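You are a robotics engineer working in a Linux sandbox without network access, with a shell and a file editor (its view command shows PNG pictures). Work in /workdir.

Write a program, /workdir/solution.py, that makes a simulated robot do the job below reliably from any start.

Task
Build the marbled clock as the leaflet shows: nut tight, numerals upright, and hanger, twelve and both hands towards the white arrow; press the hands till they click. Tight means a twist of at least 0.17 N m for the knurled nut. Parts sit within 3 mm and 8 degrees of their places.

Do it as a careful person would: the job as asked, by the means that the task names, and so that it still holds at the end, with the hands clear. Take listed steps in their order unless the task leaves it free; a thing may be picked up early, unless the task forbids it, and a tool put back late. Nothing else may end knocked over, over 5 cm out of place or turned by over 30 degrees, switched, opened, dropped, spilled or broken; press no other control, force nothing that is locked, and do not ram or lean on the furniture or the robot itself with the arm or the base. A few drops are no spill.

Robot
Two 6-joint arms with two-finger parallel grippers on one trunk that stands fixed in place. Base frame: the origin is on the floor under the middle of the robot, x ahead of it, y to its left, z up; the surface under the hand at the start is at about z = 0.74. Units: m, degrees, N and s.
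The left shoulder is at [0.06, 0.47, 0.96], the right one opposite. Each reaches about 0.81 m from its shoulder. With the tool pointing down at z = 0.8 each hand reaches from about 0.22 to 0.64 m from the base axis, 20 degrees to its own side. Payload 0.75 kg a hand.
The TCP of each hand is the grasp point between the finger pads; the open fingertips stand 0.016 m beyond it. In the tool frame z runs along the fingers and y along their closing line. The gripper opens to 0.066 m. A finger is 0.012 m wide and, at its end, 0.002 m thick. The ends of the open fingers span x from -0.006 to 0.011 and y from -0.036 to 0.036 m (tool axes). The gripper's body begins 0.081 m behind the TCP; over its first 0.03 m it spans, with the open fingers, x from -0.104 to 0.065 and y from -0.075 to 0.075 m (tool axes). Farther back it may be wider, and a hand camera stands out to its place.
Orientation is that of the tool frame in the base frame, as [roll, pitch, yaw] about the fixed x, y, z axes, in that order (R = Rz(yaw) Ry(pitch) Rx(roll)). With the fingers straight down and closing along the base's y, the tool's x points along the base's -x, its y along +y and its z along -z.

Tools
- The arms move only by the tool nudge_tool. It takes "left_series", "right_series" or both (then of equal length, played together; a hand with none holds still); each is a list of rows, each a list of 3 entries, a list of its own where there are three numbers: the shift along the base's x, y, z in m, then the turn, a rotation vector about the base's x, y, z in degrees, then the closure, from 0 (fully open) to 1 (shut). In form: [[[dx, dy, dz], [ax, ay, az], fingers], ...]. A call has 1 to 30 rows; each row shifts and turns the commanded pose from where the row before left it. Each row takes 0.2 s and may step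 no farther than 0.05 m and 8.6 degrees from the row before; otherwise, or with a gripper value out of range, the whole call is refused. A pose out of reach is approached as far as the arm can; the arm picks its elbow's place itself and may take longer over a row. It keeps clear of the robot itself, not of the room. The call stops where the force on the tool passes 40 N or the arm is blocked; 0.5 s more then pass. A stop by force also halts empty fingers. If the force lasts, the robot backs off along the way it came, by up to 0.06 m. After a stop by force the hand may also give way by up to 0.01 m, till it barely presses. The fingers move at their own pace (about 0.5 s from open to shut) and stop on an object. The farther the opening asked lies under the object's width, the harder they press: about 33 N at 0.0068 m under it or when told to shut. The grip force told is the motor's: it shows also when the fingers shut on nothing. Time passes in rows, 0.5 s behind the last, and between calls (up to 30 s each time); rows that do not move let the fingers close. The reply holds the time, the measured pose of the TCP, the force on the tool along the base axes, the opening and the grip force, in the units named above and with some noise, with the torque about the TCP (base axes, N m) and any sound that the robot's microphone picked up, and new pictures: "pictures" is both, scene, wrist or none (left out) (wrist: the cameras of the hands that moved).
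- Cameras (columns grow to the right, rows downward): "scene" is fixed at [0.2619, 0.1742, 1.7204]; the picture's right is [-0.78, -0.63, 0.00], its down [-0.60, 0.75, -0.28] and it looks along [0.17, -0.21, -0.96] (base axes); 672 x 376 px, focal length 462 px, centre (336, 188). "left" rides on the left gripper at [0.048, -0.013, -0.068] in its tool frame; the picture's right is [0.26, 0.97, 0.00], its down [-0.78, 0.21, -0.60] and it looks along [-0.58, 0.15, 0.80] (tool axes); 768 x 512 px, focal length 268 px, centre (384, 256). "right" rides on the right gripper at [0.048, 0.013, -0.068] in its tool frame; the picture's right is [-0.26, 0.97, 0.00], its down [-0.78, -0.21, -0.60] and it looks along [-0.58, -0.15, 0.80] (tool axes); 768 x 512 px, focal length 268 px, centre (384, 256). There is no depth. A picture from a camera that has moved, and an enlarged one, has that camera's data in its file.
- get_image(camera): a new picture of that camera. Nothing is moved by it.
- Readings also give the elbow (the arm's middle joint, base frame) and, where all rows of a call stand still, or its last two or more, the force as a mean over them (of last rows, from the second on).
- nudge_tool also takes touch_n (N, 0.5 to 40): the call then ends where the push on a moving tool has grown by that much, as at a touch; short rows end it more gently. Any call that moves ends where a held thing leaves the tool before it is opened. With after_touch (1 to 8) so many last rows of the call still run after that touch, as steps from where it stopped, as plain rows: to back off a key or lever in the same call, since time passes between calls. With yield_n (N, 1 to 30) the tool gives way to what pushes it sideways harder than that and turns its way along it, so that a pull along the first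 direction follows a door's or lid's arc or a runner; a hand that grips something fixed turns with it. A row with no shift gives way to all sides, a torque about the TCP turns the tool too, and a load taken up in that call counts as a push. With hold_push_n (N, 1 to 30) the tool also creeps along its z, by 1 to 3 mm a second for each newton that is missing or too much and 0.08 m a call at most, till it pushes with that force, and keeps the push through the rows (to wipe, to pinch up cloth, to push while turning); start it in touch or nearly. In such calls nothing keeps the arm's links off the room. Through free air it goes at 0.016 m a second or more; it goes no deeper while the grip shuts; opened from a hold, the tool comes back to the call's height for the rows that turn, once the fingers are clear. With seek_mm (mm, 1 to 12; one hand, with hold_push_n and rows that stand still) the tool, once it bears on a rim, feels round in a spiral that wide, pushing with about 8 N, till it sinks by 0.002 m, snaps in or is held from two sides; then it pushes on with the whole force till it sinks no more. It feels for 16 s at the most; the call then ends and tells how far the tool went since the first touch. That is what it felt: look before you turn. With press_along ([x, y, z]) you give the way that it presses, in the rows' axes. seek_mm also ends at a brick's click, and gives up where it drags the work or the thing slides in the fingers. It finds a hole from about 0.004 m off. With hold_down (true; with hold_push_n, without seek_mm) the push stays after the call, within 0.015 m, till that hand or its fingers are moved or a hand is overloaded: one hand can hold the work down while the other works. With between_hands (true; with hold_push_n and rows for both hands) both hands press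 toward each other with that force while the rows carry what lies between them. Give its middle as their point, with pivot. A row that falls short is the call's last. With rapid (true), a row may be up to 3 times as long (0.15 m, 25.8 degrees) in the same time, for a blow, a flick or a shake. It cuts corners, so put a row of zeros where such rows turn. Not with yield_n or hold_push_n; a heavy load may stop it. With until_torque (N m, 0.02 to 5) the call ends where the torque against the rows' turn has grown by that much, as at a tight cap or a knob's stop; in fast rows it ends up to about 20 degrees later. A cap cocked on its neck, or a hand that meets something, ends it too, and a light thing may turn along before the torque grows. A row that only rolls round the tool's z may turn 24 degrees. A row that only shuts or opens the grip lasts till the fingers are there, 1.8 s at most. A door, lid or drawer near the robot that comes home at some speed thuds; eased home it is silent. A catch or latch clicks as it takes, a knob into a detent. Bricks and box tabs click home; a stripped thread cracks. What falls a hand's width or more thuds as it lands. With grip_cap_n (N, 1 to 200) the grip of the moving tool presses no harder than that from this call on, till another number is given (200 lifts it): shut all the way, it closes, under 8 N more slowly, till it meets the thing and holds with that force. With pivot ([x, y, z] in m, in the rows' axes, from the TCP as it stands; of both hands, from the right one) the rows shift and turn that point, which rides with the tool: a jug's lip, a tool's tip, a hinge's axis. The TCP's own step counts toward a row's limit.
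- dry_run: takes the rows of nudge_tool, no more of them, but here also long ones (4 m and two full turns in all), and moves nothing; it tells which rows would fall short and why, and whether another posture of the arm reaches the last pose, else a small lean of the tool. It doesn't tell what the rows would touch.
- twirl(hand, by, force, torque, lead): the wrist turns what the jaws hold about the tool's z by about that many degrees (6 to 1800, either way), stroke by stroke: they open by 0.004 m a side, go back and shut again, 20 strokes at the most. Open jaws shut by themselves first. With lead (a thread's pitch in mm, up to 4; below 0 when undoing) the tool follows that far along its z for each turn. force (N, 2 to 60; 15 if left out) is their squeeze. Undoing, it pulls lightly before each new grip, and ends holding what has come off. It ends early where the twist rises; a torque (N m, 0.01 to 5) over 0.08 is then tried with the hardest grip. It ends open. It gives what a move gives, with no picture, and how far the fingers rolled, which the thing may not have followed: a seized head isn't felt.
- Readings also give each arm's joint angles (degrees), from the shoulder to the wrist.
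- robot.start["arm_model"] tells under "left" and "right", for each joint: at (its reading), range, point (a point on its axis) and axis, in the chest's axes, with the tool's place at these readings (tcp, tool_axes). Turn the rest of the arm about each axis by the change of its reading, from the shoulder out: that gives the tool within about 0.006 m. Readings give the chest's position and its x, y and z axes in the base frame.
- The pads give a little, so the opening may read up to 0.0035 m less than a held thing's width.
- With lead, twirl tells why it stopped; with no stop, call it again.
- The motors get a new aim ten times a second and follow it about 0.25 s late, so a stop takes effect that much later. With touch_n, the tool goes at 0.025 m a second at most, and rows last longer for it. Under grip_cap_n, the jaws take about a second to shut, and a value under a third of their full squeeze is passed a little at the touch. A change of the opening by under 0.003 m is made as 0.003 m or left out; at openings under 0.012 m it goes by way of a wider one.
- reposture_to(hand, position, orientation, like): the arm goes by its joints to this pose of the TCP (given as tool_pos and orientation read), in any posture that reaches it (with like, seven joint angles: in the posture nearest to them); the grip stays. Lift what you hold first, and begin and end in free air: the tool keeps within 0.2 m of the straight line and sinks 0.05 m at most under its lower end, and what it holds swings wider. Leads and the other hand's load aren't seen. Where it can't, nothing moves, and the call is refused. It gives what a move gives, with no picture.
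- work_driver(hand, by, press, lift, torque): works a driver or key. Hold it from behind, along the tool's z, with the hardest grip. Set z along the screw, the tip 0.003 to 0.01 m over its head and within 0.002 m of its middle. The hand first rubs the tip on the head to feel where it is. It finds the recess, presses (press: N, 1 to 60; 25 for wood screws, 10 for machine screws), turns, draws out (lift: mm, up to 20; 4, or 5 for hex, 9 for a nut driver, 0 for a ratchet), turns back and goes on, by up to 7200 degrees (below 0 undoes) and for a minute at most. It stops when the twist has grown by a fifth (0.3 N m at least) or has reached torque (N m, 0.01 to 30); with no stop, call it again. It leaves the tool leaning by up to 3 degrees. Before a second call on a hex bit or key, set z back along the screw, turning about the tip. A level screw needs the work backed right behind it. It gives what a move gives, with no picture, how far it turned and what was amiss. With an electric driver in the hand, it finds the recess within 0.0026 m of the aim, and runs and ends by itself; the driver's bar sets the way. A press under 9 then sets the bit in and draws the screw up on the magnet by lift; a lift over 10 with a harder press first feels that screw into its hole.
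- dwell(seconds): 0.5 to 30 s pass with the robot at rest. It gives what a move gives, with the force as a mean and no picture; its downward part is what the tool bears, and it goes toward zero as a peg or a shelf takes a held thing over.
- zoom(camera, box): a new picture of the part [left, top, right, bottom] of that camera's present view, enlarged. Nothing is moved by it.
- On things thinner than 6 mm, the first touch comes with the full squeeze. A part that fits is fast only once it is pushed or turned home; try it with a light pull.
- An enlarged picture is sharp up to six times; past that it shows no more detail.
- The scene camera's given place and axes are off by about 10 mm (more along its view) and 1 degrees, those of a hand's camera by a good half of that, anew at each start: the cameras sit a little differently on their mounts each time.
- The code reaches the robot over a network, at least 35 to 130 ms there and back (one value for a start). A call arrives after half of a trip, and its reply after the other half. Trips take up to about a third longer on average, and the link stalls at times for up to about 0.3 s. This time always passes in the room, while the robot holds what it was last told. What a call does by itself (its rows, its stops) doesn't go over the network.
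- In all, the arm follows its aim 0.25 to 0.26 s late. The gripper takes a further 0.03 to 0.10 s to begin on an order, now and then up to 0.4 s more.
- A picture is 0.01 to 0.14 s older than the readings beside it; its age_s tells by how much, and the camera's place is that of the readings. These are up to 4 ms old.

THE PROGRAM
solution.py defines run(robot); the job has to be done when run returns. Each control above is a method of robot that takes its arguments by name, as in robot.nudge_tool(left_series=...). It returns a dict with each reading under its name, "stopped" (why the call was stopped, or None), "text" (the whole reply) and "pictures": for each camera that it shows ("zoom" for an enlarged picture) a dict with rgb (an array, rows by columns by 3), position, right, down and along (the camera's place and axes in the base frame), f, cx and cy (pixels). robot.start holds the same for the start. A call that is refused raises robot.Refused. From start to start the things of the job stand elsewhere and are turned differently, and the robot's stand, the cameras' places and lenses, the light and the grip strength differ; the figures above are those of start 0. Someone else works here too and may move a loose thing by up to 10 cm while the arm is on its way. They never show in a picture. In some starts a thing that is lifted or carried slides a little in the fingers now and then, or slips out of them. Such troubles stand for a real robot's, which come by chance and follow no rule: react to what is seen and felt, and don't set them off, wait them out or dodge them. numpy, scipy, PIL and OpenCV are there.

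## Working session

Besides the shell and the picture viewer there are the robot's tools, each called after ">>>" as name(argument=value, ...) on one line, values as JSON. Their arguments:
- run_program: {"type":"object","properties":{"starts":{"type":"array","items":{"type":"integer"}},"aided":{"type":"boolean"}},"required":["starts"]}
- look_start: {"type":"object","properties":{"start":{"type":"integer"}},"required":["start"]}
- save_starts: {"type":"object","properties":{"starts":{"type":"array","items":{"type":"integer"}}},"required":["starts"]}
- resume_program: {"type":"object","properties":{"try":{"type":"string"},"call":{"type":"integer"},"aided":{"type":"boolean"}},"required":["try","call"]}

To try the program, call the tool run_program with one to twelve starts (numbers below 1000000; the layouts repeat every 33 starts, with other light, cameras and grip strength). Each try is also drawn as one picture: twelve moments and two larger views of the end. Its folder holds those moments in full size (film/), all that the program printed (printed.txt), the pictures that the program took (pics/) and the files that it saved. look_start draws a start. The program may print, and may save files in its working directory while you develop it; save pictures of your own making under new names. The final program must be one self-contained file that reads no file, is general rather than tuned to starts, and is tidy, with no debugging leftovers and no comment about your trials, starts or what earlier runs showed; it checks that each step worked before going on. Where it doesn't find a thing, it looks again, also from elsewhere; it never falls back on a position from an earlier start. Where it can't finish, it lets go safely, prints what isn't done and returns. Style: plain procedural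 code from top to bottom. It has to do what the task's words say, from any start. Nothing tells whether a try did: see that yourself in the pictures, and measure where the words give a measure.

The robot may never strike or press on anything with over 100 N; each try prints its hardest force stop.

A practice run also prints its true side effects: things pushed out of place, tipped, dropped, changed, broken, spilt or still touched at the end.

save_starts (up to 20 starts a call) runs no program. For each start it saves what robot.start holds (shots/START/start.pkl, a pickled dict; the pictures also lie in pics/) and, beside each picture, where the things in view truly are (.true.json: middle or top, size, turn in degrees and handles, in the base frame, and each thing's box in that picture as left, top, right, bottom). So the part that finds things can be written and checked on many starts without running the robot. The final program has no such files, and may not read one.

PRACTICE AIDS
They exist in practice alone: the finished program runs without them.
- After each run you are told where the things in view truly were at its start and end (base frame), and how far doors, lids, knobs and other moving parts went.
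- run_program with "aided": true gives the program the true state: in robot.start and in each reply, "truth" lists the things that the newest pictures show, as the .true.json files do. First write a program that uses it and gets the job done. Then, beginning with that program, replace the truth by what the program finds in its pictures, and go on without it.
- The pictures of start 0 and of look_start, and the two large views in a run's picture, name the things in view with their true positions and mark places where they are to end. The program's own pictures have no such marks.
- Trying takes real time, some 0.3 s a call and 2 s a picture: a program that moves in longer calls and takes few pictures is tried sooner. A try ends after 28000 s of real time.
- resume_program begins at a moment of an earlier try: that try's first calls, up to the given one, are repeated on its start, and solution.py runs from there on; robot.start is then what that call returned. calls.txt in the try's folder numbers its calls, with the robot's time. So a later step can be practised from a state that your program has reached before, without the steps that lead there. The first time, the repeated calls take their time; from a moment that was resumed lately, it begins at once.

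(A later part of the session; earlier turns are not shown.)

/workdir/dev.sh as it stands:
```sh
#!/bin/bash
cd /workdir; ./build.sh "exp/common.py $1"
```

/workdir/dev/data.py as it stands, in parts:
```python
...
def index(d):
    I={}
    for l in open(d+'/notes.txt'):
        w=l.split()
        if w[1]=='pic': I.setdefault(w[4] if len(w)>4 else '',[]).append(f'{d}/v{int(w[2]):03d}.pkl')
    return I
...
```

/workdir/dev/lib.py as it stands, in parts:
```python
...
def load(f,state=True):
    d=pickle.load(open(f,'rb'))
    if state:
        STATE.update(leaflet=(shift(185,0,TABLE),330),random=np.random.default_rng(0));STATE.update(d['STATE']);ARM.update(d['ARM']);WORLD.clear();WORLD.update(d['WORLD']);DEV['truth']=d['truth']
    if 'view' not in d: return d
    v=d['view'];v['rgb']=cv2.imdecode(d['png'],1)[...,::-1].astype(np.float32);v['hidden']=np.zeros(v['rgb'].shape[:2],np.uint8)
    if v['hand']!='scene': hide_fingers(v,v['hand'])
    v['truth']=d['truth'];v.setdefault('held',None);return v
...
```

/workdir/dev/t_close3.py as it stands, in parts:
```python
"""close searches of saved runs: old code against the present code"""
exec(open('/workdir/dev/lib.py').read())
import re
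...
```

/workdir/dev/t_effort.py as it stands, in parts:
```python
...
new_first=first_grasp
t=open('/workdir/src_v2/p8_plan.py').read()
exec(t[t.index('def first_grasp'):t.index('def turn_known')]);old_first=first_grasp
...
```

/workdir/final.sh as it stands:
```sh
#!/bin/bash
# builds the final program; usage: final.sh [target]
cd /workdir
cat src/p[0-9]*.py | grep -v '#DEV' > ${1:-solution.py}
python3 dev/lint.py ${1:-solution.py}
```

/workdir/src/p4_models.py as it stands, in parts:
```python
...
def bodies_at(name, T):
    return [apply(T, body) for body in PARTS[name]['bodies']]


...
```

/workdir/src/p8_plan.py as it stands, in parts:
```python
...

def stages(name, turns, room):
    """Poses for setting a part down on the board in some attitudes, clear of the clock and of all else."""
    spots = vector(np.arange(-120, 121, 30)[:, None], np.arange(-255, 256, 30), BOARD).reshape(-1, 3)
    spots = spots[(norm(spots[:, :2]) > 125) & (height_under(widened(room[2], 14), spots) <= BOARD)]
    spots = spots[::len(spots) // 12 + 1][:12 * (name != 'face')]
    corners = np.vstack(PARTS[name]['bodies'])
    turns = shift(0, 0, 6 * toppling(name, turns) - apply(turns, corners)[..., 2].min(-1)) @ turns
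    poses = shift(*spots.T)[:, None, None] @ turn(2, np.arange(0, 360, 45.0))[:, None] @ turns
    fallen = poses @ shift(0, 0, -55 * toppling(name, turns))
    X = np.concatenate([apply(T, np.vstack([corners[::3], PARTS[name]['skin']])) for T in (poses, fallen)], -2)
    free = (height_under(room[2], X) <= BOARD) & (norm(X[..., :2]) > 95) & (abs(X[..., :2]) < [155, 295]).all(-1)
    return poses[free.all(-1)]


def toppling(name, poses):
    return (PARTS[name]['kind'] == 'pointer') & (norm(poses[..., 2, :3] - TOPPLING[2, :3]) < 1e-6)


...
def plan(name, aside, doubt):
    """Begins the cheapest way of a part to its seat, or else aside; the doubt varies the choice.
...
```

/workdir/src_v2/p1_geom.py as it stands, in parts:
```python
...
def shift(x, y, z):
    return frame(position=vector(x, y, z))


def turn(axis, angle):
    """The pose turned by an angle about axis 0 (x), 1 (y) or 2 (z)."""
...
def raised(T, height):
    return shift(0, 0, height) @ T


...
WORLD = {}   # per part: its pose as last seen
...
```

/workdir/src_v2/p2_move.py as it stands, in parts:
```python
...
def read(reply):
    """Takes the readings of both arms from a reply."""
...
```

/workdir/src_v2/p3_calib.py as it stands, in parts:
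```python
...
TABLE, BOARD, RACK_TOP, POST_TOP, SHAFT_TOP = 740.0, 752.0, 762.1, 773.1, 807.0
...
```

```bash
cd /workdir && cat > dev/t_topple.py <<'EOF'
"""plans for a hand that must be turned over: old and new stages"""
exec(open('/workdir/dev/lib.py').read())
from multiprocessing import Pool
new_stages=stages
t=open('/workdir/src_v2/p8_plan.py').read()
exec(t[t.index('def stages'):t.index('def toppling')]);old_stages=stages
R=[]
def note(*a): R.append(a)
def one(j):
    global stages
    f,name,roll=j;out=[]
    for st in (old_stages,new_stages):
        stages=st;load(f)
        P=shift(-90,-170,BOARD)@turn(2,40)@turn(1,8*abs(np.sin(np.radians(roll))))@turn(0,roll)
        WORLD[name]=raised(P,BOARD-np.vstack(bodies_at(name,P))[:,2].min())
        R.clear();hand,G,true,S,onward=plan(name,False,0)
        out.append((hand,round(float(min(r[4] for r in R)),1),int(toppling(name,S).sum())))
    return (f.split('/')[3],name,roll,*out)
jobs=[(f,'minute',roll) for f in sorted(glob.glob('/workdir/runs/057_*/cp_hour.pkl'))[:7] for roll in (90,180)]+[(f,'hour',180) for f in sorted(glob.glob('/workdir/runs/057_*/cp_nine.pkl'))[:7]]
with Pool(2) as P:
    for r in P.map(one,jobs): print(*r)
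EOF
OMP_NUM_THREADS=1 OPENBLAS_NUM_THREADS=1 timeout 500 python3 dev/t_topple.py
```

```text
057_start1064 minute 90 ('right', 17.4, 88) ('left', 17.7, 51)
057_start1064 minute 180 ('left', 30.1, 88) ('left', 30.1, 51)
057_start1288 minute 90 ('left', 16.9, 88) ('left', 16.9, 51)
057_start1288 minute 180 ('left', 23.6, 88) ('left', 23.6, 51)
057_start1291 minute 90 ('right', 17.2, 88) ('right', 19.1, 50)
057_start1291 minute 180 ('right', 30.1, 88) ('right', 30.1, 50)
057_start1293 minute 90 ('right', 18.0, 88) ('right', 18.0, 49)
057_start1293 minute 180 ('right', 25.6, 88) ('right', 25.6, 49)
057_start1294 minute 90 ('right', 20.9, 88) ('right', 18.2, 49)
057_start1294 minute 180 ('right', 20.8, 88) ('right', 21.8, 49)
057_start1297 minute 90 ('right', 20.6, 88) ('right', 20.6, 49)
057_start1297 minute 180 ('right', 30.1, 88) ('right', 30.1, 49)
057_start1311 minute 90 ('right', 18.5, 88) ('right', 18.5, 51)
057_start1311 minute 180 ('right', 21.4, 88) ('right', 21.1, 51)
057_start1064 hour 180 ('left', 31.6, 88) ('left', 31.0, 52)
057_start1288 hour 180 ('left', 25.5, 80) ('left', 25.5, 38)
057_start1291 hour 180 ('right', 31.2, 88) ('right', 31.2, 44)
057_start1293 hour 180 ('right', 25.6, 96) ('right', 25.6, 60)
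057_start1294 hour 180 ('right', 21.9, 88) ('right', 21.9, 52)
057_start1297 hour 180 ('right', 31.4, 96) ('right', 31.4, 51)
057_start1311 hour 180 ('right', 22.2, 88) ('right', 22.2, 54)
```

```bash
cd /workdir && (OMP_NUM_THREADS=1 OPENBLAS_NUM_THREADS=1 nohup python3 dev/t_close3.py > /tmp/close3.txt 2>&1 &) ; ./final.sh /tmp/final_try.py; ./dev.sh; md5sum solution.py
```

```text
unused top-level: []
undefined top z
undefined top xs
undefined top ys
undefined top x
undefined top y
undefined top i
undefined top p
undefined top a
undefined top name
key never indexed: _series; key never indexed: black; key never indexed: brass; key never indexed: green; key never indexed: hanger; key never indexed: hour; key never indexed: left; key never indexed: minute; key never indexed: nine; key never indexed: orange; key never indexed: peg; key never indexed: plate; key never indexed: pointer; key never indexed: red; key never indexed: ring; key never indexed: six; key never indexed: three; key never indexed: twelve; key never indexed: washer; key never indexed: wood; key never indexed: yellow; 
2319 lines
0d9e21fdf07ae97824971f36e7568d92  solution.py
```

>>> run_program(starts=[1493,1294,1559,1592,1327,1326,1324,1322,1337,1329,1341,1343])

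```text
start 1493: the program ran to its end; ended at 1384 s after 1061 calls; force stops 0; side effects: none; picture: runs/058_start1493/film.png
truly, at the start (base frame, m): clock hanger middle [0.505, 0.015, 0.761], turned -90.0 degrees; rubber washer middle [0.505, -0.05, 0.761], turned 90.0 degrees; marbled clock face middle [0.4, 0.355, 0.786], turned -65.0 degrees; numeral twelve peg middle [0.268, 0.144, 0.76], turned 139.0 degrees; numeral three peg middle [0.32, 0.124, 0.76], turned 9.0 degrees; numeral six peg middle [0.492, 0.145, 0.76], turned 146.0 degrees; numeral nine peg middle [0.396, 0.227, 0.76], turned -108.0 degrees; knurled nut middle [0.308, -0.06, 0.756], turned 17.0 degrees; hour hand middle [0.29, 0.295, 0.756], turned -23.0 degrees; minute hand middle [0.56, -0.001, 0.757], turned 179.0 degrees; thick pin middle [0.365, 0.536, 0.774], turned 90.0 degrees; thick pin middle [0.324, 0.535, 0.774], turned 90.0 degrees; thin pin middle [0.366, 0.575, 0.774], turned 90.0 degrees; thin pin middle [0.286, 0.535, 0.774], turned 90.0 degrees; thin pin middle [0.405, 0.576, 0.774], turned 90.0 degrees; clock movement middle [0.4, 0.15, 0.78], turned -90.0 degrees
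truly, at the end (base frame, m): marbled clock face middle [0.4, 0.149, 0.778], turned -91.0 degrees; numeral twelve peg middle [0.462, 0.148, 0.783], turned -91.0 degrees; numeral three peg middle [0.399, 0.087, 0.783], turned -91.0 degrees; numeral six peg middle [0.338, 0.15, 0.783], turned -91.0 degrees; numeral nine peg middle [0.401, 0.211, 0.783], turned -91.0 degrees; knurled nut middle [0.4, 0.15, 0.786], turned 86.0 degrees; hour hand middle [0.412, 0.149, 0.797], turned -92.0 degrees; minute hand middle [0.421, 0.15, 0.808], turned -89.0 degrees; thick pin middle [0.365, 0.536, 0.774], turned 90.0 degrees; thick pin middle [0.324, 0.535, 0.774], turned 90.0 degrees; thin pin middle [0.286, 0.535, 0.774], turned 90.0 degrees; thick pin middle [0.285, 0.574, 0.774], turned 90.0 degrees; guide peg middle [0.324, 0.575, 0.765], turned 90.0 degrees; pin block middle [0.345, 0.555, 0.753], turned -90.0 degrees; clamp knob middle [0.485, 0.555, 0.749], turned 90.0 degrees; folded paint shirt middle [0.38, -0.285, 0.771], turned -89.0 degrees
The clock is built.

start 1294: the program ran to its end; ended at 1562 s after 1186 calls; force stops 0; side effects: none; picture: runs/058_start1294/film.png
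truly, at the start (base frame, m): clock hanger middle [0.555, -0.135, 0.761], turned -90.0 degrees; rubber washer middle [0.555, -0.2, 0.761], turned 90.0 degrees; marbled clock face middle [0.45, 0.205, 0.786], turned -65.0 degrees; numeral twelve peg middle [0.327, -0.268, 0.76], turned -71.0 degrees; numeral three peg middle [0.385, 0.021, 0.76], turned -5.0 degrees; numeral six peg middle [0.52, -0.048, 0.76], turned -19.0 degrees; numeral nine peg middle [0.44, 0.099, 0.76], turned -62.0 degrees; knurled nut middle [0.559, 0.042, 0.756], turned -52.0 degrees; hour hand middle [0.341, 0.104, 0.756], turned 65.0 degrees; minute hand middle [0.626, -0.21, 0.746], turned -92.0 degrees; thin pin middle [0.336, 0.385, 0.774], turned 90.0 degrees; thick pin middle [0.374, 0.385, 0.774], turned 90.0 degrees; thick pin middle [0.415, 0.386, 0.774], turned 90.0 degrees; clock movement middle [0.45, 0.0, 0.78], turned -90.0 degrees; thick pin middle [0.335, 0.424, 0.774], turned 90.0 degrees; thin pin middle [0.416, 0.425, 0.774], turned 90.0 degrees
truly, at the end (base frame, m): marbled clock face middle [0.45, -0.001, 0.778], turned -90.0 degrees; numeral twelve peg middle [0.512, -0.001, 0.783], turned -90.0 degrees; numeral three peg middle [0.45, -0.063, 0.783], turned -90.0 degrees; numeral six peg middle [0.388, 0.0, 0.783], turned -90.0 degrees; numeral nine peg middle [0.451, 0.061, 0.783], turned -90.0 degrees; knurled nut middle [0.45, -0.001, 0.786], turned -19.0 degrees; hour hand middle [0.462, -0.001, 0.797], turned -89.0 degrees; minute hand middle [0.471, -0.002, 0.808], turned -92.0 degrees; thin pin middle [0.416, 0.425, 0.774], turned 90.0 degrees; thin pin middle [0.455, 0.426, 0.774], turned 90.0 degrees; thick pin middle [0.335, 0.424, 0.774], turned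 90.0 degrees; guide peg middle [0.374, 0.425, 0.765], turned 90.0 degrees; thin pin middle [0.336, 0.385, 0.774], turned 90.0 degrees; thick pin middle [0.374, 0.385, 0.774], turned 90.0 degrees; folded paint shirt middle [0.43, -0.435, 0.771], turned -89.0 degrees; thick pin middle [0.415, 0.386, 0.774], turned 90.0 degrees
The clock is built.

start 1559: the program ran to its end; ended at 1288 s after 978 calls; force stops 0; side effects: none; picture: runs/058_start1559/film.png
truly, at the start (base frame, m): clock hanger middle [0.505, 0.015, 0.761], turned -90.0 degrees; rubber washer middle [0.505, -0.05, 0.761], turned 90.0 degrees; marbled clock face middle [0.4, 0.355, 0.786], turned -65.0 degrees; numeral twelve peg middle [0.268, 0.144, 0.76], turned 139.0 degrees; numeral three peg middle [0.32, 0.124, 0.76], turned 9.0 degrees; numeral six peg middle [0.492, 0.145, 0.76], turned 146.0 degrees; numeral nine peg middle [0.396, 0.227, 0.76], turned -107.0 degrees; knurled nut middle [0.308, -0.06, 0.756], turned 17.0 degrees; hour hand middle [0.29, 0.295, 0.756], turned -23.0 degrees; minute hand middle [0.56, -0.001, 0.757], turned 179.0 degrees; thin pin middle [0.286, 0.535, 0.774], turned 90.0 degrees; thick pin middle [0.324, 0.536, 0.774], turned 90.0 degrees; thick pin middle [0.365, 0.536, 0.774], turned 90.0 degrees; thin pin middle [0.366, 0.575, 0.774], turned 90.0 degrees; thick pin middle [0.284, 0.574, 0.774], turned 90.0 degrees; thin pin middle [0.405, 0.576, 0.774], turned 90.0 degrees
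truly, at the end (base frame, m): marbled clock face middle [0.4, 0.15, 0.778], turned -90.0 degrees; numeral twelve peg middle [0.462, 0.149, 0.783], turned -90.0 degrees; numeral three peg middle [0.4, 0.088, 0.783], turned -90.0 degrees; numeral six peg middle [0.338, 0.15, 0.783], turned -90.0 degrees; numeral nine peg middle [0.4, 0.212, 0.783], turned -91.0 degrees; knurled nut middle [0.4, 0.15, 0.786], turned 85.0 degrees; hour hand middle [0.412, 0.15, 0.797], turned -89.0 degrees; minute hand middle [0.421, 0.15, 0.808], turned -89.0 degrees; thick pin middle [0.365, 0.536, 0.774], turned 90.0 degrees; thick pin middle [0.324, 0.536, 0.774], turned 90.0 degrees; pin block middle [0.345, 0.555, 0.753], turned -90.0 degrees; clamp knob middle [0.485, 0.555, 0.749], turned 90.0 degrees; folded paint shirt middle [0.38, -0.285, 0.771], turned -89.0 degrees; folded paint shirt middle [0.39, -0.28, 0.75], turned -91.0 degrees; comb bar middle [0.475, 0.83, 0.826], turned -90.0 degrees; cork strip middle [0.358, 0.83, 0.754], turned -90.0 degrees
The clock is built.

start 1592: the program ran to its end; ended at 1392 s after 1062 calls; force stops 0; side effects: none; picture: runs/058_start1592/film.png
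truly, at the start (base frame, m): clock hanger middle [0.505, 0.015, 0.761], turned -90.0 degrees; rubber washer middle [0.505, -0.05, 0.761], turned 90.0 degrees; marbled clock face middle [0.4, 0.355, 0.786], turned -65.0 degrees; numeral twelve peg middle [0.268, 0.144, 0.76], turned 139.0 degrees; numeral three peg middle [0.32, 0.124, 0.76], turned 9.0 degrees; numeral six peg middle [0.492, 0.145, 0.76], turned 146.0 degrees; numeral nine peg middle [0.396, 0.227, 0.76], turned -107.0 degrees; knurled nut middle [0.308, -0.06, 0.756], turned 17.0 degrees; hour hand middle [0.29, 0.295, 0.756], turned -23.0 degrees; minute hand middle [0.56, -0.001, 0.757], turned 179.0 degrees; thin pin middle [0.286, 0.535, 0.774], turned 90.0 degrees; thick pin middle [0.324, 0.536, 0.774], turned 90.0 degrees; thick pin middle [0.365, 0.536, 0.774], turned 90.0 degrees; thick pin middle [0.284, 0.574, 0.774], turned 90.0 degrees; thin pin middle [0.366, 0.575, 0.774], turned 90.0 degrees; guide peg middle [0.324, 0.575, 0.765], turned 90.0 degrees
truly, at the end (base frame, m): marbled clock face middle [0.401, 0.151, 0.778], turned -91.0 degrees; numeral twelve peg middle [0.462, 0.149, 0.783], turned -91.0 degrees; numeral three peg middle [0.399, 0.089, 0.783], turned -91.0 degrees; numeral six peg middle [0.339, 0.152, 0.783], turned -91.0 degrees; numeral nine peg middle [0.401, 0.212, 0.783], turned -91.0 degrees; knurled nut middle [0.4, 0.15, 0.786], turned 29.0 degrees; hour hand middle [0.412, 0.15, 0.797], turned -91.0 degrees; minute hand middle [0.421, 0.15, 0.808], turned -90.0 degrees; thick pin middle [0.365, 0.536, 0.774], turned 90.0 degrees; thin pin middle [0.366, 0.575, 0.774], turned 90.0 degrees; thin pin middle [0.405, 0.576, 0.774], turned 90.0 degrees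; thick pin middle [0.324, 0.536, 0.774], turned 90.0 degrees; thin pin middle [0.286, 0.535, 0.774], turned 90.0 degrees; thick pin middle [0.284, 0.574, 0.774], turned 90.0 degrees; guide peg middle [0.324, 0.575, 0.765], turned 90.0 degrees; pin block middle [0.345, 0.555, 0.753], turned -90.0 degrees
The clock is built.

start 1327: the program ran to its end; ended at 1388 s after 1048 calls; force stops 0; side effects: none; picture: runs/058_start1327/film.png
truly, at the start (base frame, m): clock hanger middle [0.555, -0.135, 0.761], turned -90.0 degrees; rubber washer middle [0.555, -0.2, 0.761], turned 90.0 degrees; marbled clock face middle [0.45, 0.205, 0.786], turned -65.0 degrees; numeral twelve peg middle [0.327, -0.268, 0.76], turned -71.0 degrees; numeral three peg middle [0.385, 0.021, 0.76], turned -5.0 degrees; numeral six peg middle [0.52, -0.048, 0.76], turned -19.0 degrees; numeral nine peg middle [0.44, 0.099, 0.76], turned -62.0 degrees; knurled nut middle [0.559, 0.042, 0.756], turned -52.0 degrees; hour hand middle [0.341, 0.104, 0.756], turned 65.0 degrees; minute hand middle [0.626, -0.21, 0.746], turned -92.0 degrees; clock movement middle [0.45, 0.0, 0.78], turned -90.0 degrees; thin pin middle [0.336, 0.385, 0.774], turned 90.0 degrees; thick pin middle [0.374, 0.385, 0.774], turned 90.0 degrees; green lesson board middle [0.45, 0.0, 0.761], turned -90.0 degrees; thick pin middle [0.415, 0.386, 0.774], turned 90.0 degrees; thick pin middle [0.335, 0.424, 0.774], turned 90.0 degrees
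truly, at the end (base frame, m): marbled clock face middle [0.45, -0.002, 0.778], turned -89.0 degrees; numeral twelve peg middle [0.512, 0.0, 0.783], turned -89.0 degrees; numeral three peg middle [0.451, -0.063, 0.783], turned -89.0 degrees; numeral six peg middle [0.388, -0.002, 0.783], turned -90.0 degrees; numeral nine peg middle [0.449, 0.06, 0.783], turned -89.0 degrees; knurled nut middle [0.45, -0.001, 0.786], turned -61.0 degrees; hour hand middle [0.462, -0.001, 0.797], turned -89.0 degrees; minute hand middle [0.471, -0.001, 0.808], turned -91.0 degrees; thin pin middle [0.455, 0.426, 0.774], turned 90.0 degrees; thick pin middle [0.335, 0.424, 0.774], turned 90.0 degrees; guide peg middle [0.374, 0.425, 0.765], turned 90.0 degrees; thin pin middle [0.336, 0.385, 0.774], turned 90.0 degrees; thick pin middle [0.374, 0.385, 0.774], turned 90.0 degrees; thick pin middle [0.415, 0.386, 0.774], turned 90.0 degrees; folded paint shirt middle [0.43, -0.435, 0.771], turned -89.0 degrees; pin block middle [0.395, 0.405, 0.753], turned -90.0 degrees
A part has slipped from the fingers: minute
The clock is built.

start 1326: the program ran to its end; ended at 1388 s after 1067 calls; force stops 0; side effects: none; picture: runs/058_start1326/film.png
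truly, at the start (base frame, m): clock hanger middle [0.555, -0.085, 0.761], turned -90.0 degrees; rubber washer middle [0.555, -0.15, 0.761], turned 90.0 degrees; marbled clock face middle [0.45, 0.255, 0.786], turned -65.0 degrees; numeral twelve peg middle [0.368, 0.064, 0.76], turned -75.0 degrees; numeral three peg middle [0.312, 0.169, 0.76], turned -139.0 degrees; numeral six peg middle [0.577, 0.041, 0.76], turned 154.0 degrees; numeral nine peg middle [0.335, -0.043, 0.76], turned -83.0 degrees; knurled nut middle [0.387, -0.133, 0.756], turned 135.0 degrees; hour hand middle [0.617, 0.119, 0.747], turned -91.0 degrees; minute hand middle [0.421, -0.052, 0.757], turned 99.0 degrees; clock movement middle [0.45, 0.05, 0.78], turned -90.0 degrees; green lesson board middle [0.45, 0.05, 0.761], turned -90.0 degrees; thin pin middle [0.336, 0.435, 0.774], turned 90.0 degrees; thick pin middle [0.374, 0.436, 0.774], turned 90.0 degrees; thick pin middle [0.415, 0.436, 0.774], turned 90.0 degrees; thin pin middle [0.416, 0.475, 0.774], turned 90.0 degrees
truly, at the end (base frame, m): marbled clock face middle [0.45, 0.049, 0.778], turned -91.0 degrees; numeral twelve peg middle [0.512, 0.048, 0.783], turned -91.0 degrees; numeral three peg middle [0.449, -0.013, 0.783], turned -91.0 degrees; numeral six peg middle [0.388, 0.05, 0.783], turned -92.0 degrees; numeral nine peg middle [0.451, 0.111, 0.783], turned -92.0 degrees; knurled nut middle [0.45, 0.05, 0.786], turned -148.0 degrees; hour hand middle [0.462, 0.049, 0.797], turned -92.0 degrees; minute hand middle [0.471, 0.05, 0.808], turned -89.0 degrees; thin pin middle [0.455, 0.476, 0.774], turned 90.0 degrees; thick pin middle [0.335, 0.474, 0.774], turned 90.0 degrees; thin pin middle [0.336, 0.435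, 0.774], turned 90.0 degrees; thick pin middle [0.374, 0.436, 0.774], turned 90.0 degrees; thick pin middle [0.415, 0.436, 0.774], turned 90.0 degrees; guide peg middle [0.374, 0.475, 0.765], turned 90.0 degrees; pin block middle [0.395, 0.455, 0.753], turned -90.0 degrees; folded paint shirt middle [0.43, -0.385, 0.771], turned -89.0 degrees
The clock is built.

start 1324: the program ran to its end; ended at 1284 s after 918 calls; force stops 0; side effects: none; picture: runs/058_start1324/film.png
truly, at the start (base frame, m): clock hanger middle [0.505, -0.035, 0.761], turned -90.0 degrees; rubber washer middle [0.505, -0.1, 0.761], turned 90.0 degrees; marbled clock face middle [0.4, 0.305, 0.786], turned -65.0 degrees; numeral twelve peg middle [0.471, 0.192, 0.76], turned 140.0 degrees; numeral three peg middle [0.573, -0.192, 0.748], turned 73.0 degrees; numeral six peg middle [0.305, 0.103, 0.76], turned -120.0 degrees; numeral nine peg middle [0.554, 0.067, 0.76], turned -74.0 degrees; knurled nut middle [0.31, -0.164, 0.756], turned -160.0 degrees; hour hand middle [0.575, -0.041, 0.744], turned -157.0 degrees; minute hand middle [0.27, 0.201, 0.757], turned 20.0 degrees; clock movement middle [0.4, 0.1, 0.78], turned -90.0 degrees; green lesson board middle [0.4, 0.1, 0.761], turned -90.0 degrees; thin pin middle [0.286, 0.485, 0.774], turned 90.0 degrees; thick pin middle [0.324, 0.485, 0.774], turned 90.0 degrees; thick pin middle [0.365, 0.486, 0.774], turned 90.0 degrees; folded paint shirt middle [0.38, -0.335, 0.771], turned -89.0 degrees
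truly, at the end (base frame, m): marbled clock face middle [0.401, 0.099, 0.778], turned -89.0 degrees; numeral twelve peg middle [0.463, 0.101, 0.783], turned -89.0 degrees; numeral three peg middle [0.403, 0.038, 0.783], turned -89.0 degrees; numeral six peg middle [0.34, 0.098, 0.783], turned -89.0 degrees; numeral nine peg middle [0.4, 0.161, 0.783], turned -89.0 degrees; knurled nut middle [0.401, 0.1, 0.786], turned -101.0 degrees; hour hand middle [0.413, 0.1, 0.797], turned -91.0 degrees; minute hand middle [0.422, 0.1, 0.808], turned -89.0 degrees; thin pin middle [0.366, 0.525, 0.774], turned 90.0 degrees; thin pin middle [0.405, 0.526, 0.774], turned 90.0 degrees; thick pin middle [0.365, 0.486, 0.774], turned 90.0 degrees; thick pin middle [0.324, 0.485, 0.774], turned 90.0 degrees; thin pin middle [0.286, 0.485, 0.774], turned 90.0 degrees; pin block middle [0.345, 0.505, 0.753], turned -90.0 degrees; clamp knob middle [0.485, 0.505, 0.749], turned 90.0 degrees; folded paint shirt middle [0.38, -0.335, 0.771], turned -89.0 degrees
The clock is built.

start 1322: the program ran to its end; ended at 1347 s after 934 calls; force stops 0; side effects: none; picture: runs/058_start1322/film.png
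truly, at the start (base frame, m): clock hanger middle [0.555, -0.085, 0.761], turned -90.0 degrees; rubber washer middle [0.555, -0.15, 0.761], turned 90.0 degrees; marbled clock face middle [0.45, 0.255, 0.786], turned -65.0 degrees; numeral twelve peg middle [0.422, 0.133, 0.76], turned 144.0 degrees; numeral three peg middle [0.444, -0.028, 0.76], turned -34.0 degrees; numeral six peg middle [0.541, -0.233, 0.76], turned 112.0 degrees; numeral nine peg middle [0.365, -0.117, 0.76], turned -4.0 degrees; knurled nut middle [0.324, -0.054, 0.756], turned 29.0 degrees; hour hand middle [0.427, -0.194, 0.756], turned -24.0 degrees; minute hand middle [0.63, -0.164, 0.745], turned -8.0 degrees; clock movement middle [0.45, 0.05, 0.78], turned -90.0 degrees; green lesson board middle [0.45, 0.05, 0.761], turned -90.0 degrees; thick pin middle [0.374, 0.435, 0.774], turned 90.0 degrees; thin pin middle [0.336, 0.435, 0.774], turned 90.0 degrees; thick pin middle [0.415, 0.436, 0.774], turned 90.0 degrees; folded paint shirt middle [0.43, -0.385, 0.771], turned -89.0 degrees
truly, at the end (base frame, m): marbled clock face middle [0.45, 0.049, 0.778], turned -90.0 degrees; numeral twelve peg middle [0.512, 0.048, 0.783], turned -90.0 degrees; numeral three peg middle [0.449, -0.013, 0.783], turned -90.0 degrees; numeral six peg middle [0.388, 0.049, 0.783], turned -91.0 degrees; numeral nine peg middle [0.45, 0.11, 0.783], turned -90.0 degrees; knurled nut middle [0.45, 0.049, 0.786], turned 17.0 degrees; hour hand middle [0.462, 0.049, 0.797], turned -91.0 degrees; minute hand middle [0.471, 0.049, 0.808], turned -91.0 degrees; thin pin middle [0.416, 0.475, 0.774], turned 90.0 degrees; thin pin middle [0.455, 0.476, 0.774], turned 90.0 degrees; thick pin middle [0.335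, 0.474, 0.774], turned 90.0 degrees; thin pin middle [0.336, 0.435, 0.774], turned 90.0 degrees; thick pin middle [0.374, 0.435, 0.774], turned 90.0 degrees; thick pin middle [0.415, 0.436, 0.774], turned 90.0 degrees; guide peg middle [0.374, 0.475, 0.765], turned 90.0 degrees; pin block middle [0.395, 0.455, 0.753], turned -90.0 degrees
The clock is built.

start 1337: the program ran to its end; ended at 1200 s after 926 calls; force stops 0; side effects: none; picture: runs/058_start1337/film.png
truly, at the start (base frame, m): clock hanger middle [0.555, -0.085, 0.761], turned -90.0 degrees; rubber washer middle [0.555, -0.15, 0.761], turned 90.0 degrees; marbled clock face middle [0.45, 0.255, 0.786], turned -65.0 degrees; numeral twelve peg middle [0.355, -0.137, 0.76], turned 152.0 degrees; numeral three peg middle [0.385, 0.091, 0.76], turned -157.0 degrees; numeral six peg middle [0.624, -0.057, 0.748], turned -149.0 degrees; numeral nine peg middle [0.432, -0.192, 0.76], turned 132.0 degrees; knurled nut middle [0.606, -0.004, 0.756], turned 85.0 degrees; hour hand middle [0.385, 0.161, 0.756], turned 35.0 degrees; minute hand middle [0.364, 0.016, 0.757], turned 143.0 degrees; clock movement middle [0.45, 0.05, 0.78], turned -90.0 degrees; green lesson board middle [0.45, 0.05, 0.761], turned -90.0 degrees; thin pin middle [0.336, 0.435, 0.774], turned 90.0 degrees; thick pin middle [0.374, 0.436, 0.774], turned 90.0 degrees; folded paint shirt middle [0.43, -0.385, 0.771], turned -89.0 degrees; thick pin middle [0.415, 0.436, 0.774], turned 90.0 degrees
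truly, at the end (base frame, m): marbled clock face middle [0.449, 0.05, 0.778], turned -90.0 degrees; numeral twelve peg middle [0.511, 0.05, 0.783], turned -90.0 degrees; numeral three peg middle [0.45, -0.012, 0.783], turned -90.0 degrees; numeral six peg middle [0.388, 0.05, 0.783], turned -90.0 degrees; numeral nine peg middle [0.45, 0.112, 0.783], turned -90.0 degrees; knurled nut middle [0.45, 0.05, 0.786], turned 102.0 degrees; hour hand middle [0.462, 0.051, 0.797], turned -90.0 degrees; minute hand middle [0.471, 0.05, 0.808], turned -90.0 degrees; thin pin middle [0.416, 0.475, 0.774], turned 90.0 degrees; thin pin middle [0.455, 0.476, 0.774], turned 90.0 degrees; thick pin middle [0.335, 0.474, 0.774], turned 90.0 degrees; thin pin middle [0.336, 0.435, 0.774], turned 90.0 degrees; thick pin middle [0.374, 0.436, 0.774], turned 90.0 degrees; thick pin middle [0.415, 0.436, 0.774], turned 90.0 degrees; pin block middle [0.395, 0.455, 0.753], turned -90.0 degrees; folded paint shirt middle [0.43, -0.385, 0.771], turned -89.0 degrees
The clock is built.

start 1329: the program ran to its end; ended at 1234 s after 932 calls; force stops 0; side effects: none; picture: runs/058_start1329/film.png
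truly, at the start (base frame, m): clock hanger middle [0.555, -0.085, 0.761], turned -90.0 degrees; rubber washer middle [0.555, -0.15, 0.761], turned 90.0 degrees; marbled clock face middle [0.45, 0.255, 0.786], turned -65.0 degrees; numeral twelve peg middle [0.536, 0.159, 0.76], turned 123.0 degrees; numeral three peg middle [0.649, 0.069, 0.748], turned 177.0 degrees; numeral six peg middle [0.397, -0.086, 0.76], turned 81.0 degrees; hour hand middle [0.31, -0.003, 0.756], turned 92.0 degrees; minute hand middle [0.543, 0.017, 0.757], turned -133.0 degrees; clock movement middle [0.45, 0.05, 0.78], turned -90.0 degrees; green lesson board middle [0.45, 0.05, 0.761], turned -90.0 degrees; thin pin middle [0.336, 0.435, 0.774], turned 90.0 degrees; thick pin middle [0.374, 0.435, 0.774], turned 90.0 degrees; thick pin middle [0.415, 0.436, 0.774], turned 90.0 degrees; thick pin middle [0.335, 0.474, 0.774], turned 90.0 degrees; thin pin middle [0.416, 0.475, 0.774], turned 90.0 degrees; pin block middle [0.395, 0.455, 0.753], turned -90.0 degrees
truly, at the end (base frame, m): marbled clock face middle [0.45, 0.05, 0.778], turned -89.0 degrees; numeral twelve peg middle [0.511, 0.051, 0.783], turned -89.0 degrees; numeral three peg middle [0.45, -0.011, 0.783], turned -89.0 degrees; numeral six peg middle [0.388, 0.05, 0.783], turned -90.0 degrees; numeral nine peg middle [0.449, 0.112, 0.783], turned -89.0 degrees; knurled nut middle [0.45, 0.05, 0.786], turned -144.0 degrees; hour hand middle [0.462, 0.05, 0.797], turned -89.0 degrees; minute hand middle [0.471, 0.05, 0.808], turned -89.0 degrees; thin pin middle [0.455, 0.476, 0.774], turned 90.0 degrees; thick pin middle [0.335, 0.474, 0.774], turned 90.0 degrees; thin pin middle [0.336, 0.435, 0.774], turned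 90.0 degrees; thick pin middle [0.374, 0.435, 0.774], turned 90.0 degrees; thick pin middle [0.415, 0.436, 0.774], turned 90.0 degrees; guide peg middle [0.374, 0.475, 0.765], turned 90.0 degrees; pin block middle [0.395, 0.455, 0.753], turned -90.0 degrees; folded paint shirt middle [0.43, -0.385, 0.771], turned -89.0 degrees
The clock is built.

start 1341: the program ran to its end; ended at 1116 s after 862 calls; force stops 0; side effects: none; picture: runs/058_start1341/film.png
truly, at the start (base frame, m): clock hanger middle [0.555, 0.015, 0.761], turned -90.0 degrees; rubber washer middle [0.555, -0.05, 0.761], turned 90.0 degrees; marbled clock face middle [0.45, 0.355, 0.786], turned -65.0 degrees; numeral twelve peg middle [0.36, -0.068, 0.76], turned 108.0 degrees; numeral three peg middle [0.36, 0.21, 0.76], turned -67.0 degrees; numeral six peg middle [0.319, 0.002, 0.76], turned 143.0 degrees; numeral nine peg middle [0.519, 0.266, 0.76], turned -95.0 degrees; knurled nut middle [0.556, 0.064, 0.756], turned -126.0 degrees; hour hand middle [0.417, -0.076, 0.756], turned -170.0 degrees; minute hand middle [0.333, 0.277, 0.757], turned 8.0 degrees; clock movement middle [0.45, 0.15, 0.78], turned -90.0 degrees; green lesson board middle [0.45, 0.15, 0.761], turned -90.0 degrees; folded paint shirt middle [0.43, -0.285, 0.771], turned -89.0 degrees; thin pin middle [0.336, 0.535, 0.774], turned 90.0 degrees; thick pin middle [0.374, 0.535, 0.774], turned 90.0 degrees; folded paint shirt middle [0.44, -0.281, 0.75], turned -91.0 degrees
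truly, at the end (base frame, m): marbled clock face middle [0.45, 0.15, 0.778], turned -89.0 degrees; numeral twelve peg middle [0.512, 0.152, 0.783], turned -90.0 degrees; numeral three peg middle [0.451, 0.088, 0.783], turned -88.0 degrees; numeral six peg middle [0.389, 0.149, 0.783], turned -90.0 degrees; numeral nine peg middle [0.45, 0.212, 0.783], turned -90.0 degrees; knurled nut middle [0.45, 0.15, 0.786], turned -94.0 degrees; hour hand middle [0.462, 0.15, 0.797], turned -89.0 degrees; minute hand middle [0.471, 0.15, 0.808], turned -90.0 degrees; thin pin middle [0.336, 0.535, 0.774], turned 90.0 degrees; thick pin middle [0.374, 0.535, 0.774], turned 90.0 degrees; thick pin middle [0.415, 0.536, 0.774], turned 90.0 degrees; thin pin middle [0.416, 0.575, 0.774], turned 90.0 degrees; thin pin middle [0.455, 0.576, 0.774], turned 90.0 degrees; pin block middle [0.395, 0.555, 0.753], turned -90.0 degrees; clamp knob middle [0.535, 0.555, 0.749], turned 90.0 degrees; folded paint shirt middle [0.43, -0.285, 0.771], turned -89.0 degrees
The clock is built.

start 1343: the program ran to its end; ended at 1219 s after 915 calls; force stops 0; side effects: none; picture: runs/058_start1343/film.png
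truly, at the start (base frame, m): clock hanger middle [0.505, 0.015, 0.761], turned -90.0 degrees; rubber washer middle [0.505, -0.05, 0.761], turned 90.0 degrees; marbled clock face middle [0.4, 0.355, 0.786], turned -65.0 degrees; numeral twelve peg middle [0.337, -0.07, 0.76], turned 163.0 degrees; numeral three peg middle [0.534, 0.275, 0.76], turned 32.0 degrees; numeral six peg middle [0.267, -0.079, 0.76], turned -97.0 degrees; numeral nine peg middle [0.393, -0.096, 0.76], turned 0.0 degrees; knurled nut middle [0.441, 0.075, 0.756], turned -92.0 degrees; hour hand middle [0.538, 0.083, 0.756], turned 24.0 degrees; minute hand middle [0.511, 0.195, 0.757], turned -52.0 degrees; folded paint shirt middle [0.38, -0.285, 0.771], turned -89.0 degrees; folded paint shirt middle [0.39, -0.281, 0.75], turned -91.0 degrees; clock movement middle [0.4, 0.15, 0.78], turned -90.0 degrees; green lesson board middle [0.4, 0.15, 0.761], turned -90.0 degrees; thick pin middle [0.365, 0.536, 0.774], turned 90.0 degrees; thick pin middle [0.324, 0.535, 0.774], turned 90.0 degrees
truly, at the end (base frame, m): marbled clock face middle [0.4, 0.15, 0.778], turned -89.0 degrees; numeral twelve peg middle [0.462, 0.151, 0.783], turned -89.0 degrees; numeral three peg middle [0.401, 0.088, 0.783], turned -89.0 degrees; numeral six peg middle [0.338, 0.149, 0.783], turned -89.0 degrees; numeral nine peg middle [0.399, 0.211, 0.783], turned -89.0 degrees; knurled nut middle [0.4, 0.15, 0.786], turned -97.0 degrees; hour hand middle [0.412, 0.15, 0.797], turned -89.0 degrees; minute hand middle [0.421, 0.15, 0.808], turned -90.0 degrees; thick pin middle [0.365, 0.536, 0.774], turned 90.0 degrees; thin pin middle [0.366, 0.575, 0.774], turned 90.0 degrees; thick pin middle [0.324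, 0.535, 0.774], turned 90.0 degrees; thin pin middle [0.286, 0.535, 0.774], turned 90.0 degrees; thick pin middle [0.285, 0.574, 0.774], turned 90.0 degrees; guide peg middle [0.324, 0.575, 0.765], turned 90.0 degrees; pin block middle [0.345, 0.555, 0.753], turned -90.0 degrees; clamp knob middle [0.485, 0.555, 0.749], turned 90.0 degrees
The clock is built.
```

```bash
cd /workdir && python3 dev/brief.py 058; cat /tmp/close3.txt; grep -h "cover" runs/058_*/notes.txt | wc -l; for s in 1493 1592; do awk '/CHECKPOINT minute/{f=1} f' runs/058_start$s/notes.txt | grep -v " pic " | cut -c1-150; done
```

```text
1294 Po0:han Po4:was PPPPo0:fac Po1:nut ?PPo12:twe Po0:thr Po1:six Po1:nin Po1*:hou PPPo2*:min  
1322 Po0:han Po0:was PPPo0:fac Po0:nut Po0:twe Po0:thr Po1:six Po0:nin Po1*:hou PPPo1*:min  
1324 Po1:han Po1:was PPo1:fac Po0:nut Po1:twe PPo0:thr Po0:six Po1:nin PPo1*:hou Po0*:min  
1326 Po1:han Po1:was ?PPo0:fac Po1:nut PPo1:twe Po1:thr Po5:six Po0:nin PPPo6*:hou Po4*:min  
1327 Po0:han Po1:was PPPPo0:fac Po1:nut Po1:twe Po1:thr Po1:six Po1:nin Po6*:hou P!PPPo1*:min  
1329 Po0:han Po1:was PPo1:fac PPo0:nut Po2:twe PPo0:thr Po0:six Po1:nin Po1*1:hou Po0*:min  
1337 Po1:han Po3:was PPPo1:fac Po4:nut Po29o2:twe Po1:thr Po1:six Po1:nin Po2*:hou Po1*:min  
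1341 Po0:han Po1:was PPo1:fac Po1:nut Po1:twe Po0:thr Po0:six ?Po0:nin Po1*:hou Po0*:min  
1343 Po0:han Po0:was PPPo0:fac Po0:nut Po1:twe Po0:thr Po0:six Po1:nin PPo1*:hou Po3*:min  
1493 Po0:han Po0:was PPPPo1:fac Po1:nut Po1:twe Po0:thr ?PPPo0:six Po1:nin Po4*:hou PPo2*:min  
1559 Po0:han Po0:was PPPPo0:fac Po0:nut Po1:twe Po0:thr Po1:six Po1:nin Po0*:hou PPo4*:min  
1592 Po1:han Po1:was PPPPo1:fac Po0:nut Po0:twe Po1:thr Po0:six Po1:nin Po5*:hou PPo8*:min  
434
434
044_start23 minute 196 old [213.  99. 801.] 45 -1.19 False new [245. 117. 756.] 0 -0.02 False 58.1
045_start100 minute 208 old [ 29. -22. 780.] 90 0.34 False new [ 31. -24. 786.] 48 0.31 False 6.5
045_start105 hour 51 old [ -3. 141. 809.] 46 0.31 False new [ -2. 142. 805.] 90 0.34 False 3.6
045_start124 hour 51 old [ -6. 119. 781.] 134 -0.46 False new [ -7. 135. 785.] 161 0.23 False 16.4
046_start107 minute 55 old [ 231. -133.  802.] 136 -1.35 False new [ 237. -143.  756.] 0 -0.1 False 47.9
048_start13 hour 97 old [ 122. -140.  768.] 90 0.06 False new [ 122. -137.  766.] 22 0.12 False 4.0
048_start13 hour 117 old [ 128. -136.  761.] 53 0.2 False new [ 124. -133.  767.] 31 0.26 False 7.9
048_start13 hour 121 old [ 132. -143.  762.] 134 -0.03 False new [ 137. -137.  747.] 165 0.0 False 16.8
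048_start17 minute 84 old [-73. -17. 757.] 0 1.11 True new [-73. -17. 757.] 0 1.2 True 0.0
048_start17 minute 88 old [-72. -17. 762.] 29 0.96 False new [-73. -17. 757.] 0 1.09 True 4.7
048_start17 minute 92 old [-54. -26. 770.] 90 -0.07 False new [-51. -25. 774.] 90 -0.03 False 4.5
048_start17 minute 98 old [-71. -16. 762.] 131 0.76 True new [-73. -17. 757.] 0 0.96 True 4.9
048_start17 minute 102 old [-89. -18. 795.] 90 -0.39 False new [-73. -17. 757.] 0 1.05 True 41.4
048_start17 minute 108 old [-75. -17. 766.] 90 0.4 False new [-73. -17. 757.] 0 0.9 True 9.1
048_start17 minute 112 old [-208. -205.  807.] 87 -1.32 False new [-208. -204.  804.] 32 -1.37 False 3.2
048_start17 minute 124 old [-218. -119.  807.] 45 -1.57 False new [-202. -103.  759.] 0 -0.25 False 53.0
048_start17 minute 128 old [-71. -17. 762.] 124 1.03 True new [-73. -17. 757.] 3 1.17 True 5.0
048_start17 minute 132 old [-56. -24. 769.] 49 0.22 False new [-57. -22. 774.] 90 0.27 False 5.6
048_start17 minute 138 old [-71. -16. 762.] 124 0.97 True new [-73. -17. 757.] 0 0.99 True 5.0
048_start18 hour 63 old [ 130. -134.  764.] 180 0.09 False new [ 121. -137.  767.] 20 0.1 False 9.9
048_start9 minute 67 old [100. -40. 757.] 0 0.35 False new [101. -40. 757.] 0 0.36 False 0.9
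049_start200 hour 51 old [ 23. 146. 798.] 90 0.32 False new [ 27. 148. 796.] 90 0.38 False 4.6
049_start203 hour 179 old [ -30. -190.  751.] 1 0.93 True new [ -30. -189.  752.] 1 1.28 True 1.5
049_start220 hour 178 old [175. -24. 786.] 90 -0.71 False new [170. -20. 788.] 90 -0.67 False 7.2
050_start239 minute 239 old [ 204. -161.  751.] 25 0.79 True new [ 204. -159.  746.] 0 0.8 False 5.9
050_start239 minute 291 old [-24. -58. 786.] 0 0.32 False new [-24. -59. 782.] 90 0.35 False 4.3
050_start239 minute 304 old [-145.   60.  807.] 45 -1.2 False new [-151.   59.  807.] 20 -1.2 False 5.6
050_start239 minute 308 old [ 242. -144.  796.] 39 -1.01 False new [ 200. -155.  758.] 0 0.05 False 58.1
050_start239 minute 312 old [-176.  -50.  781.] 134 -0.66 False new [-184.  -57.  746.] 0 0.0 False 37.2
051_start338 minute 51 old [ 239. -142.  782.] 48 -0.52 False new [ 239. -143.  780.] 23 -0.45 False 2.3
051_start338 minute 55 old [  3. 140. 788.] 136 0.32 False new [  2. 139. 792.] 90 0.33 False 3.8
051_start371 minute 47 old [ 162. -130.  755.] 135 0.77 False new [ 160. -130.  757.] 0 0.99 True 3.6
051_start404 minute 47 old [ 162. -131.  755.] 132 0.76 False new [ 160. -130.  757.] 0 1.01 True 3.8
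051_start404 minute 51 old [ 225. -145.  771.] 90 -0.4 False new [ 224. -145.  774.] 31 -0.32 False 2.8
051_start437 minute 47 old [ 158. -130.  761.] 31 0.61 False new [ 160. -130.  758.] 0 1.14 True 3.9
mean score old 1.043 new 1.068; found old 377 new 382
180
1359.4 CHECKPOINT minute call 1046
1362.6 calib left 154 1.0 [-0.15 -0.89  0.15  0.04 -0.08 -0.12] 3.13 0.47 False
1365.2 calib left 148 1.0 [ 0.3   0.37 -0.07  0.01  0.09 -0.01] 1.25 0.45 False
1368.8 calib left 194 0.97 [ 1.08 -0.53  0.2  -0.01  0.06  0.09] 4.47 0.45 False
1372.2 calib left 207 0.98 [0.17 0.2  0.47 0.02 0.04 0.11] 1.64 0.45 False
1372.2 cover nine [0.   0.   0.9  0.21]
1372.2 cover six [0.38 0.   0.83 0.84]
1372.2 cover three [0.   0.12 0.   0.5 ]
1372.2 cover twelve [0.   0.96 0.57 0.44]
1375.9 calib left 119 0.98 [-0.45  0.58 -0.31 -0.08  0.08  0.04] 2.85 0.43 False
1375.9 face [  0.24  -0.43 781.31  -0.01   0.01  -0.89] 27 0 35
1378.3 calib left 125 0.99 [-0.11  0.28 -0.04  0.01  0.05 -0.05] 0.45 0.43 False
1378.3 face [ -0.03  -0.27 781.9    0.12   0.02  -0.9 ] 74 0 91
1378.3 check three [-0.55  0.28  1.6   0.18  0.2  -0.06] share 0.52 match 0.97 offsets [-0.69 -0.1 ]
1368.0 CHECKPOINT minute call 1047
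1371.4 calib left 139 0.98 [ 0.21  0.12 -0.11 -0.03  0.08 -0.01] 0.62 0.48 False
1374.2 calib left 161 0.95 [ 0.36  0.14 -0.26 -0.02  0.02  0.06] 0.88 0.46 False
1377.9 calib left 163 0.94 [ 0.4  -0.17 -0.13  0.02 -0.02  0.  ] 0.53 0.45 False
1381.5 calib left 205 1.0 [-0.48  0.16  0.11  0.07  0.05 -0.1 ] 1.27 0.45 False
1381.5 cover nine [0.   0.   0.81 0.84]
1381.5 cover three [0.   0.05 0.   0.92]
1381.5 cover six [0.91 0.   0.85 0.93]
1381.5 cover twelve [0.   0.47 0.32 0.42]
1385.1 calib left 128 0.99 [ 0.01  0.26 -0.19  0.09  0.    0.02] 0.56 0.43 False
1385.1 face [ -0.19   1.92 781.92   0.05  -0.06  -2.11] 70 0 85
1387.6 calib left 144 0.98 [-0.43  0.33 -0.22 -0.02 -0.04  0.02] 1.43 0.43 False
1387.6 face [ -0.     1.7  781.9   -0.09  -0.01  -2.1 ] 71 0 93
1387.6 check twelve [-0.6   1.31  1.53  0.22  0.09  1.31] share 0.57 match 0.88 offsets [-0.08 -0.1 ]
```

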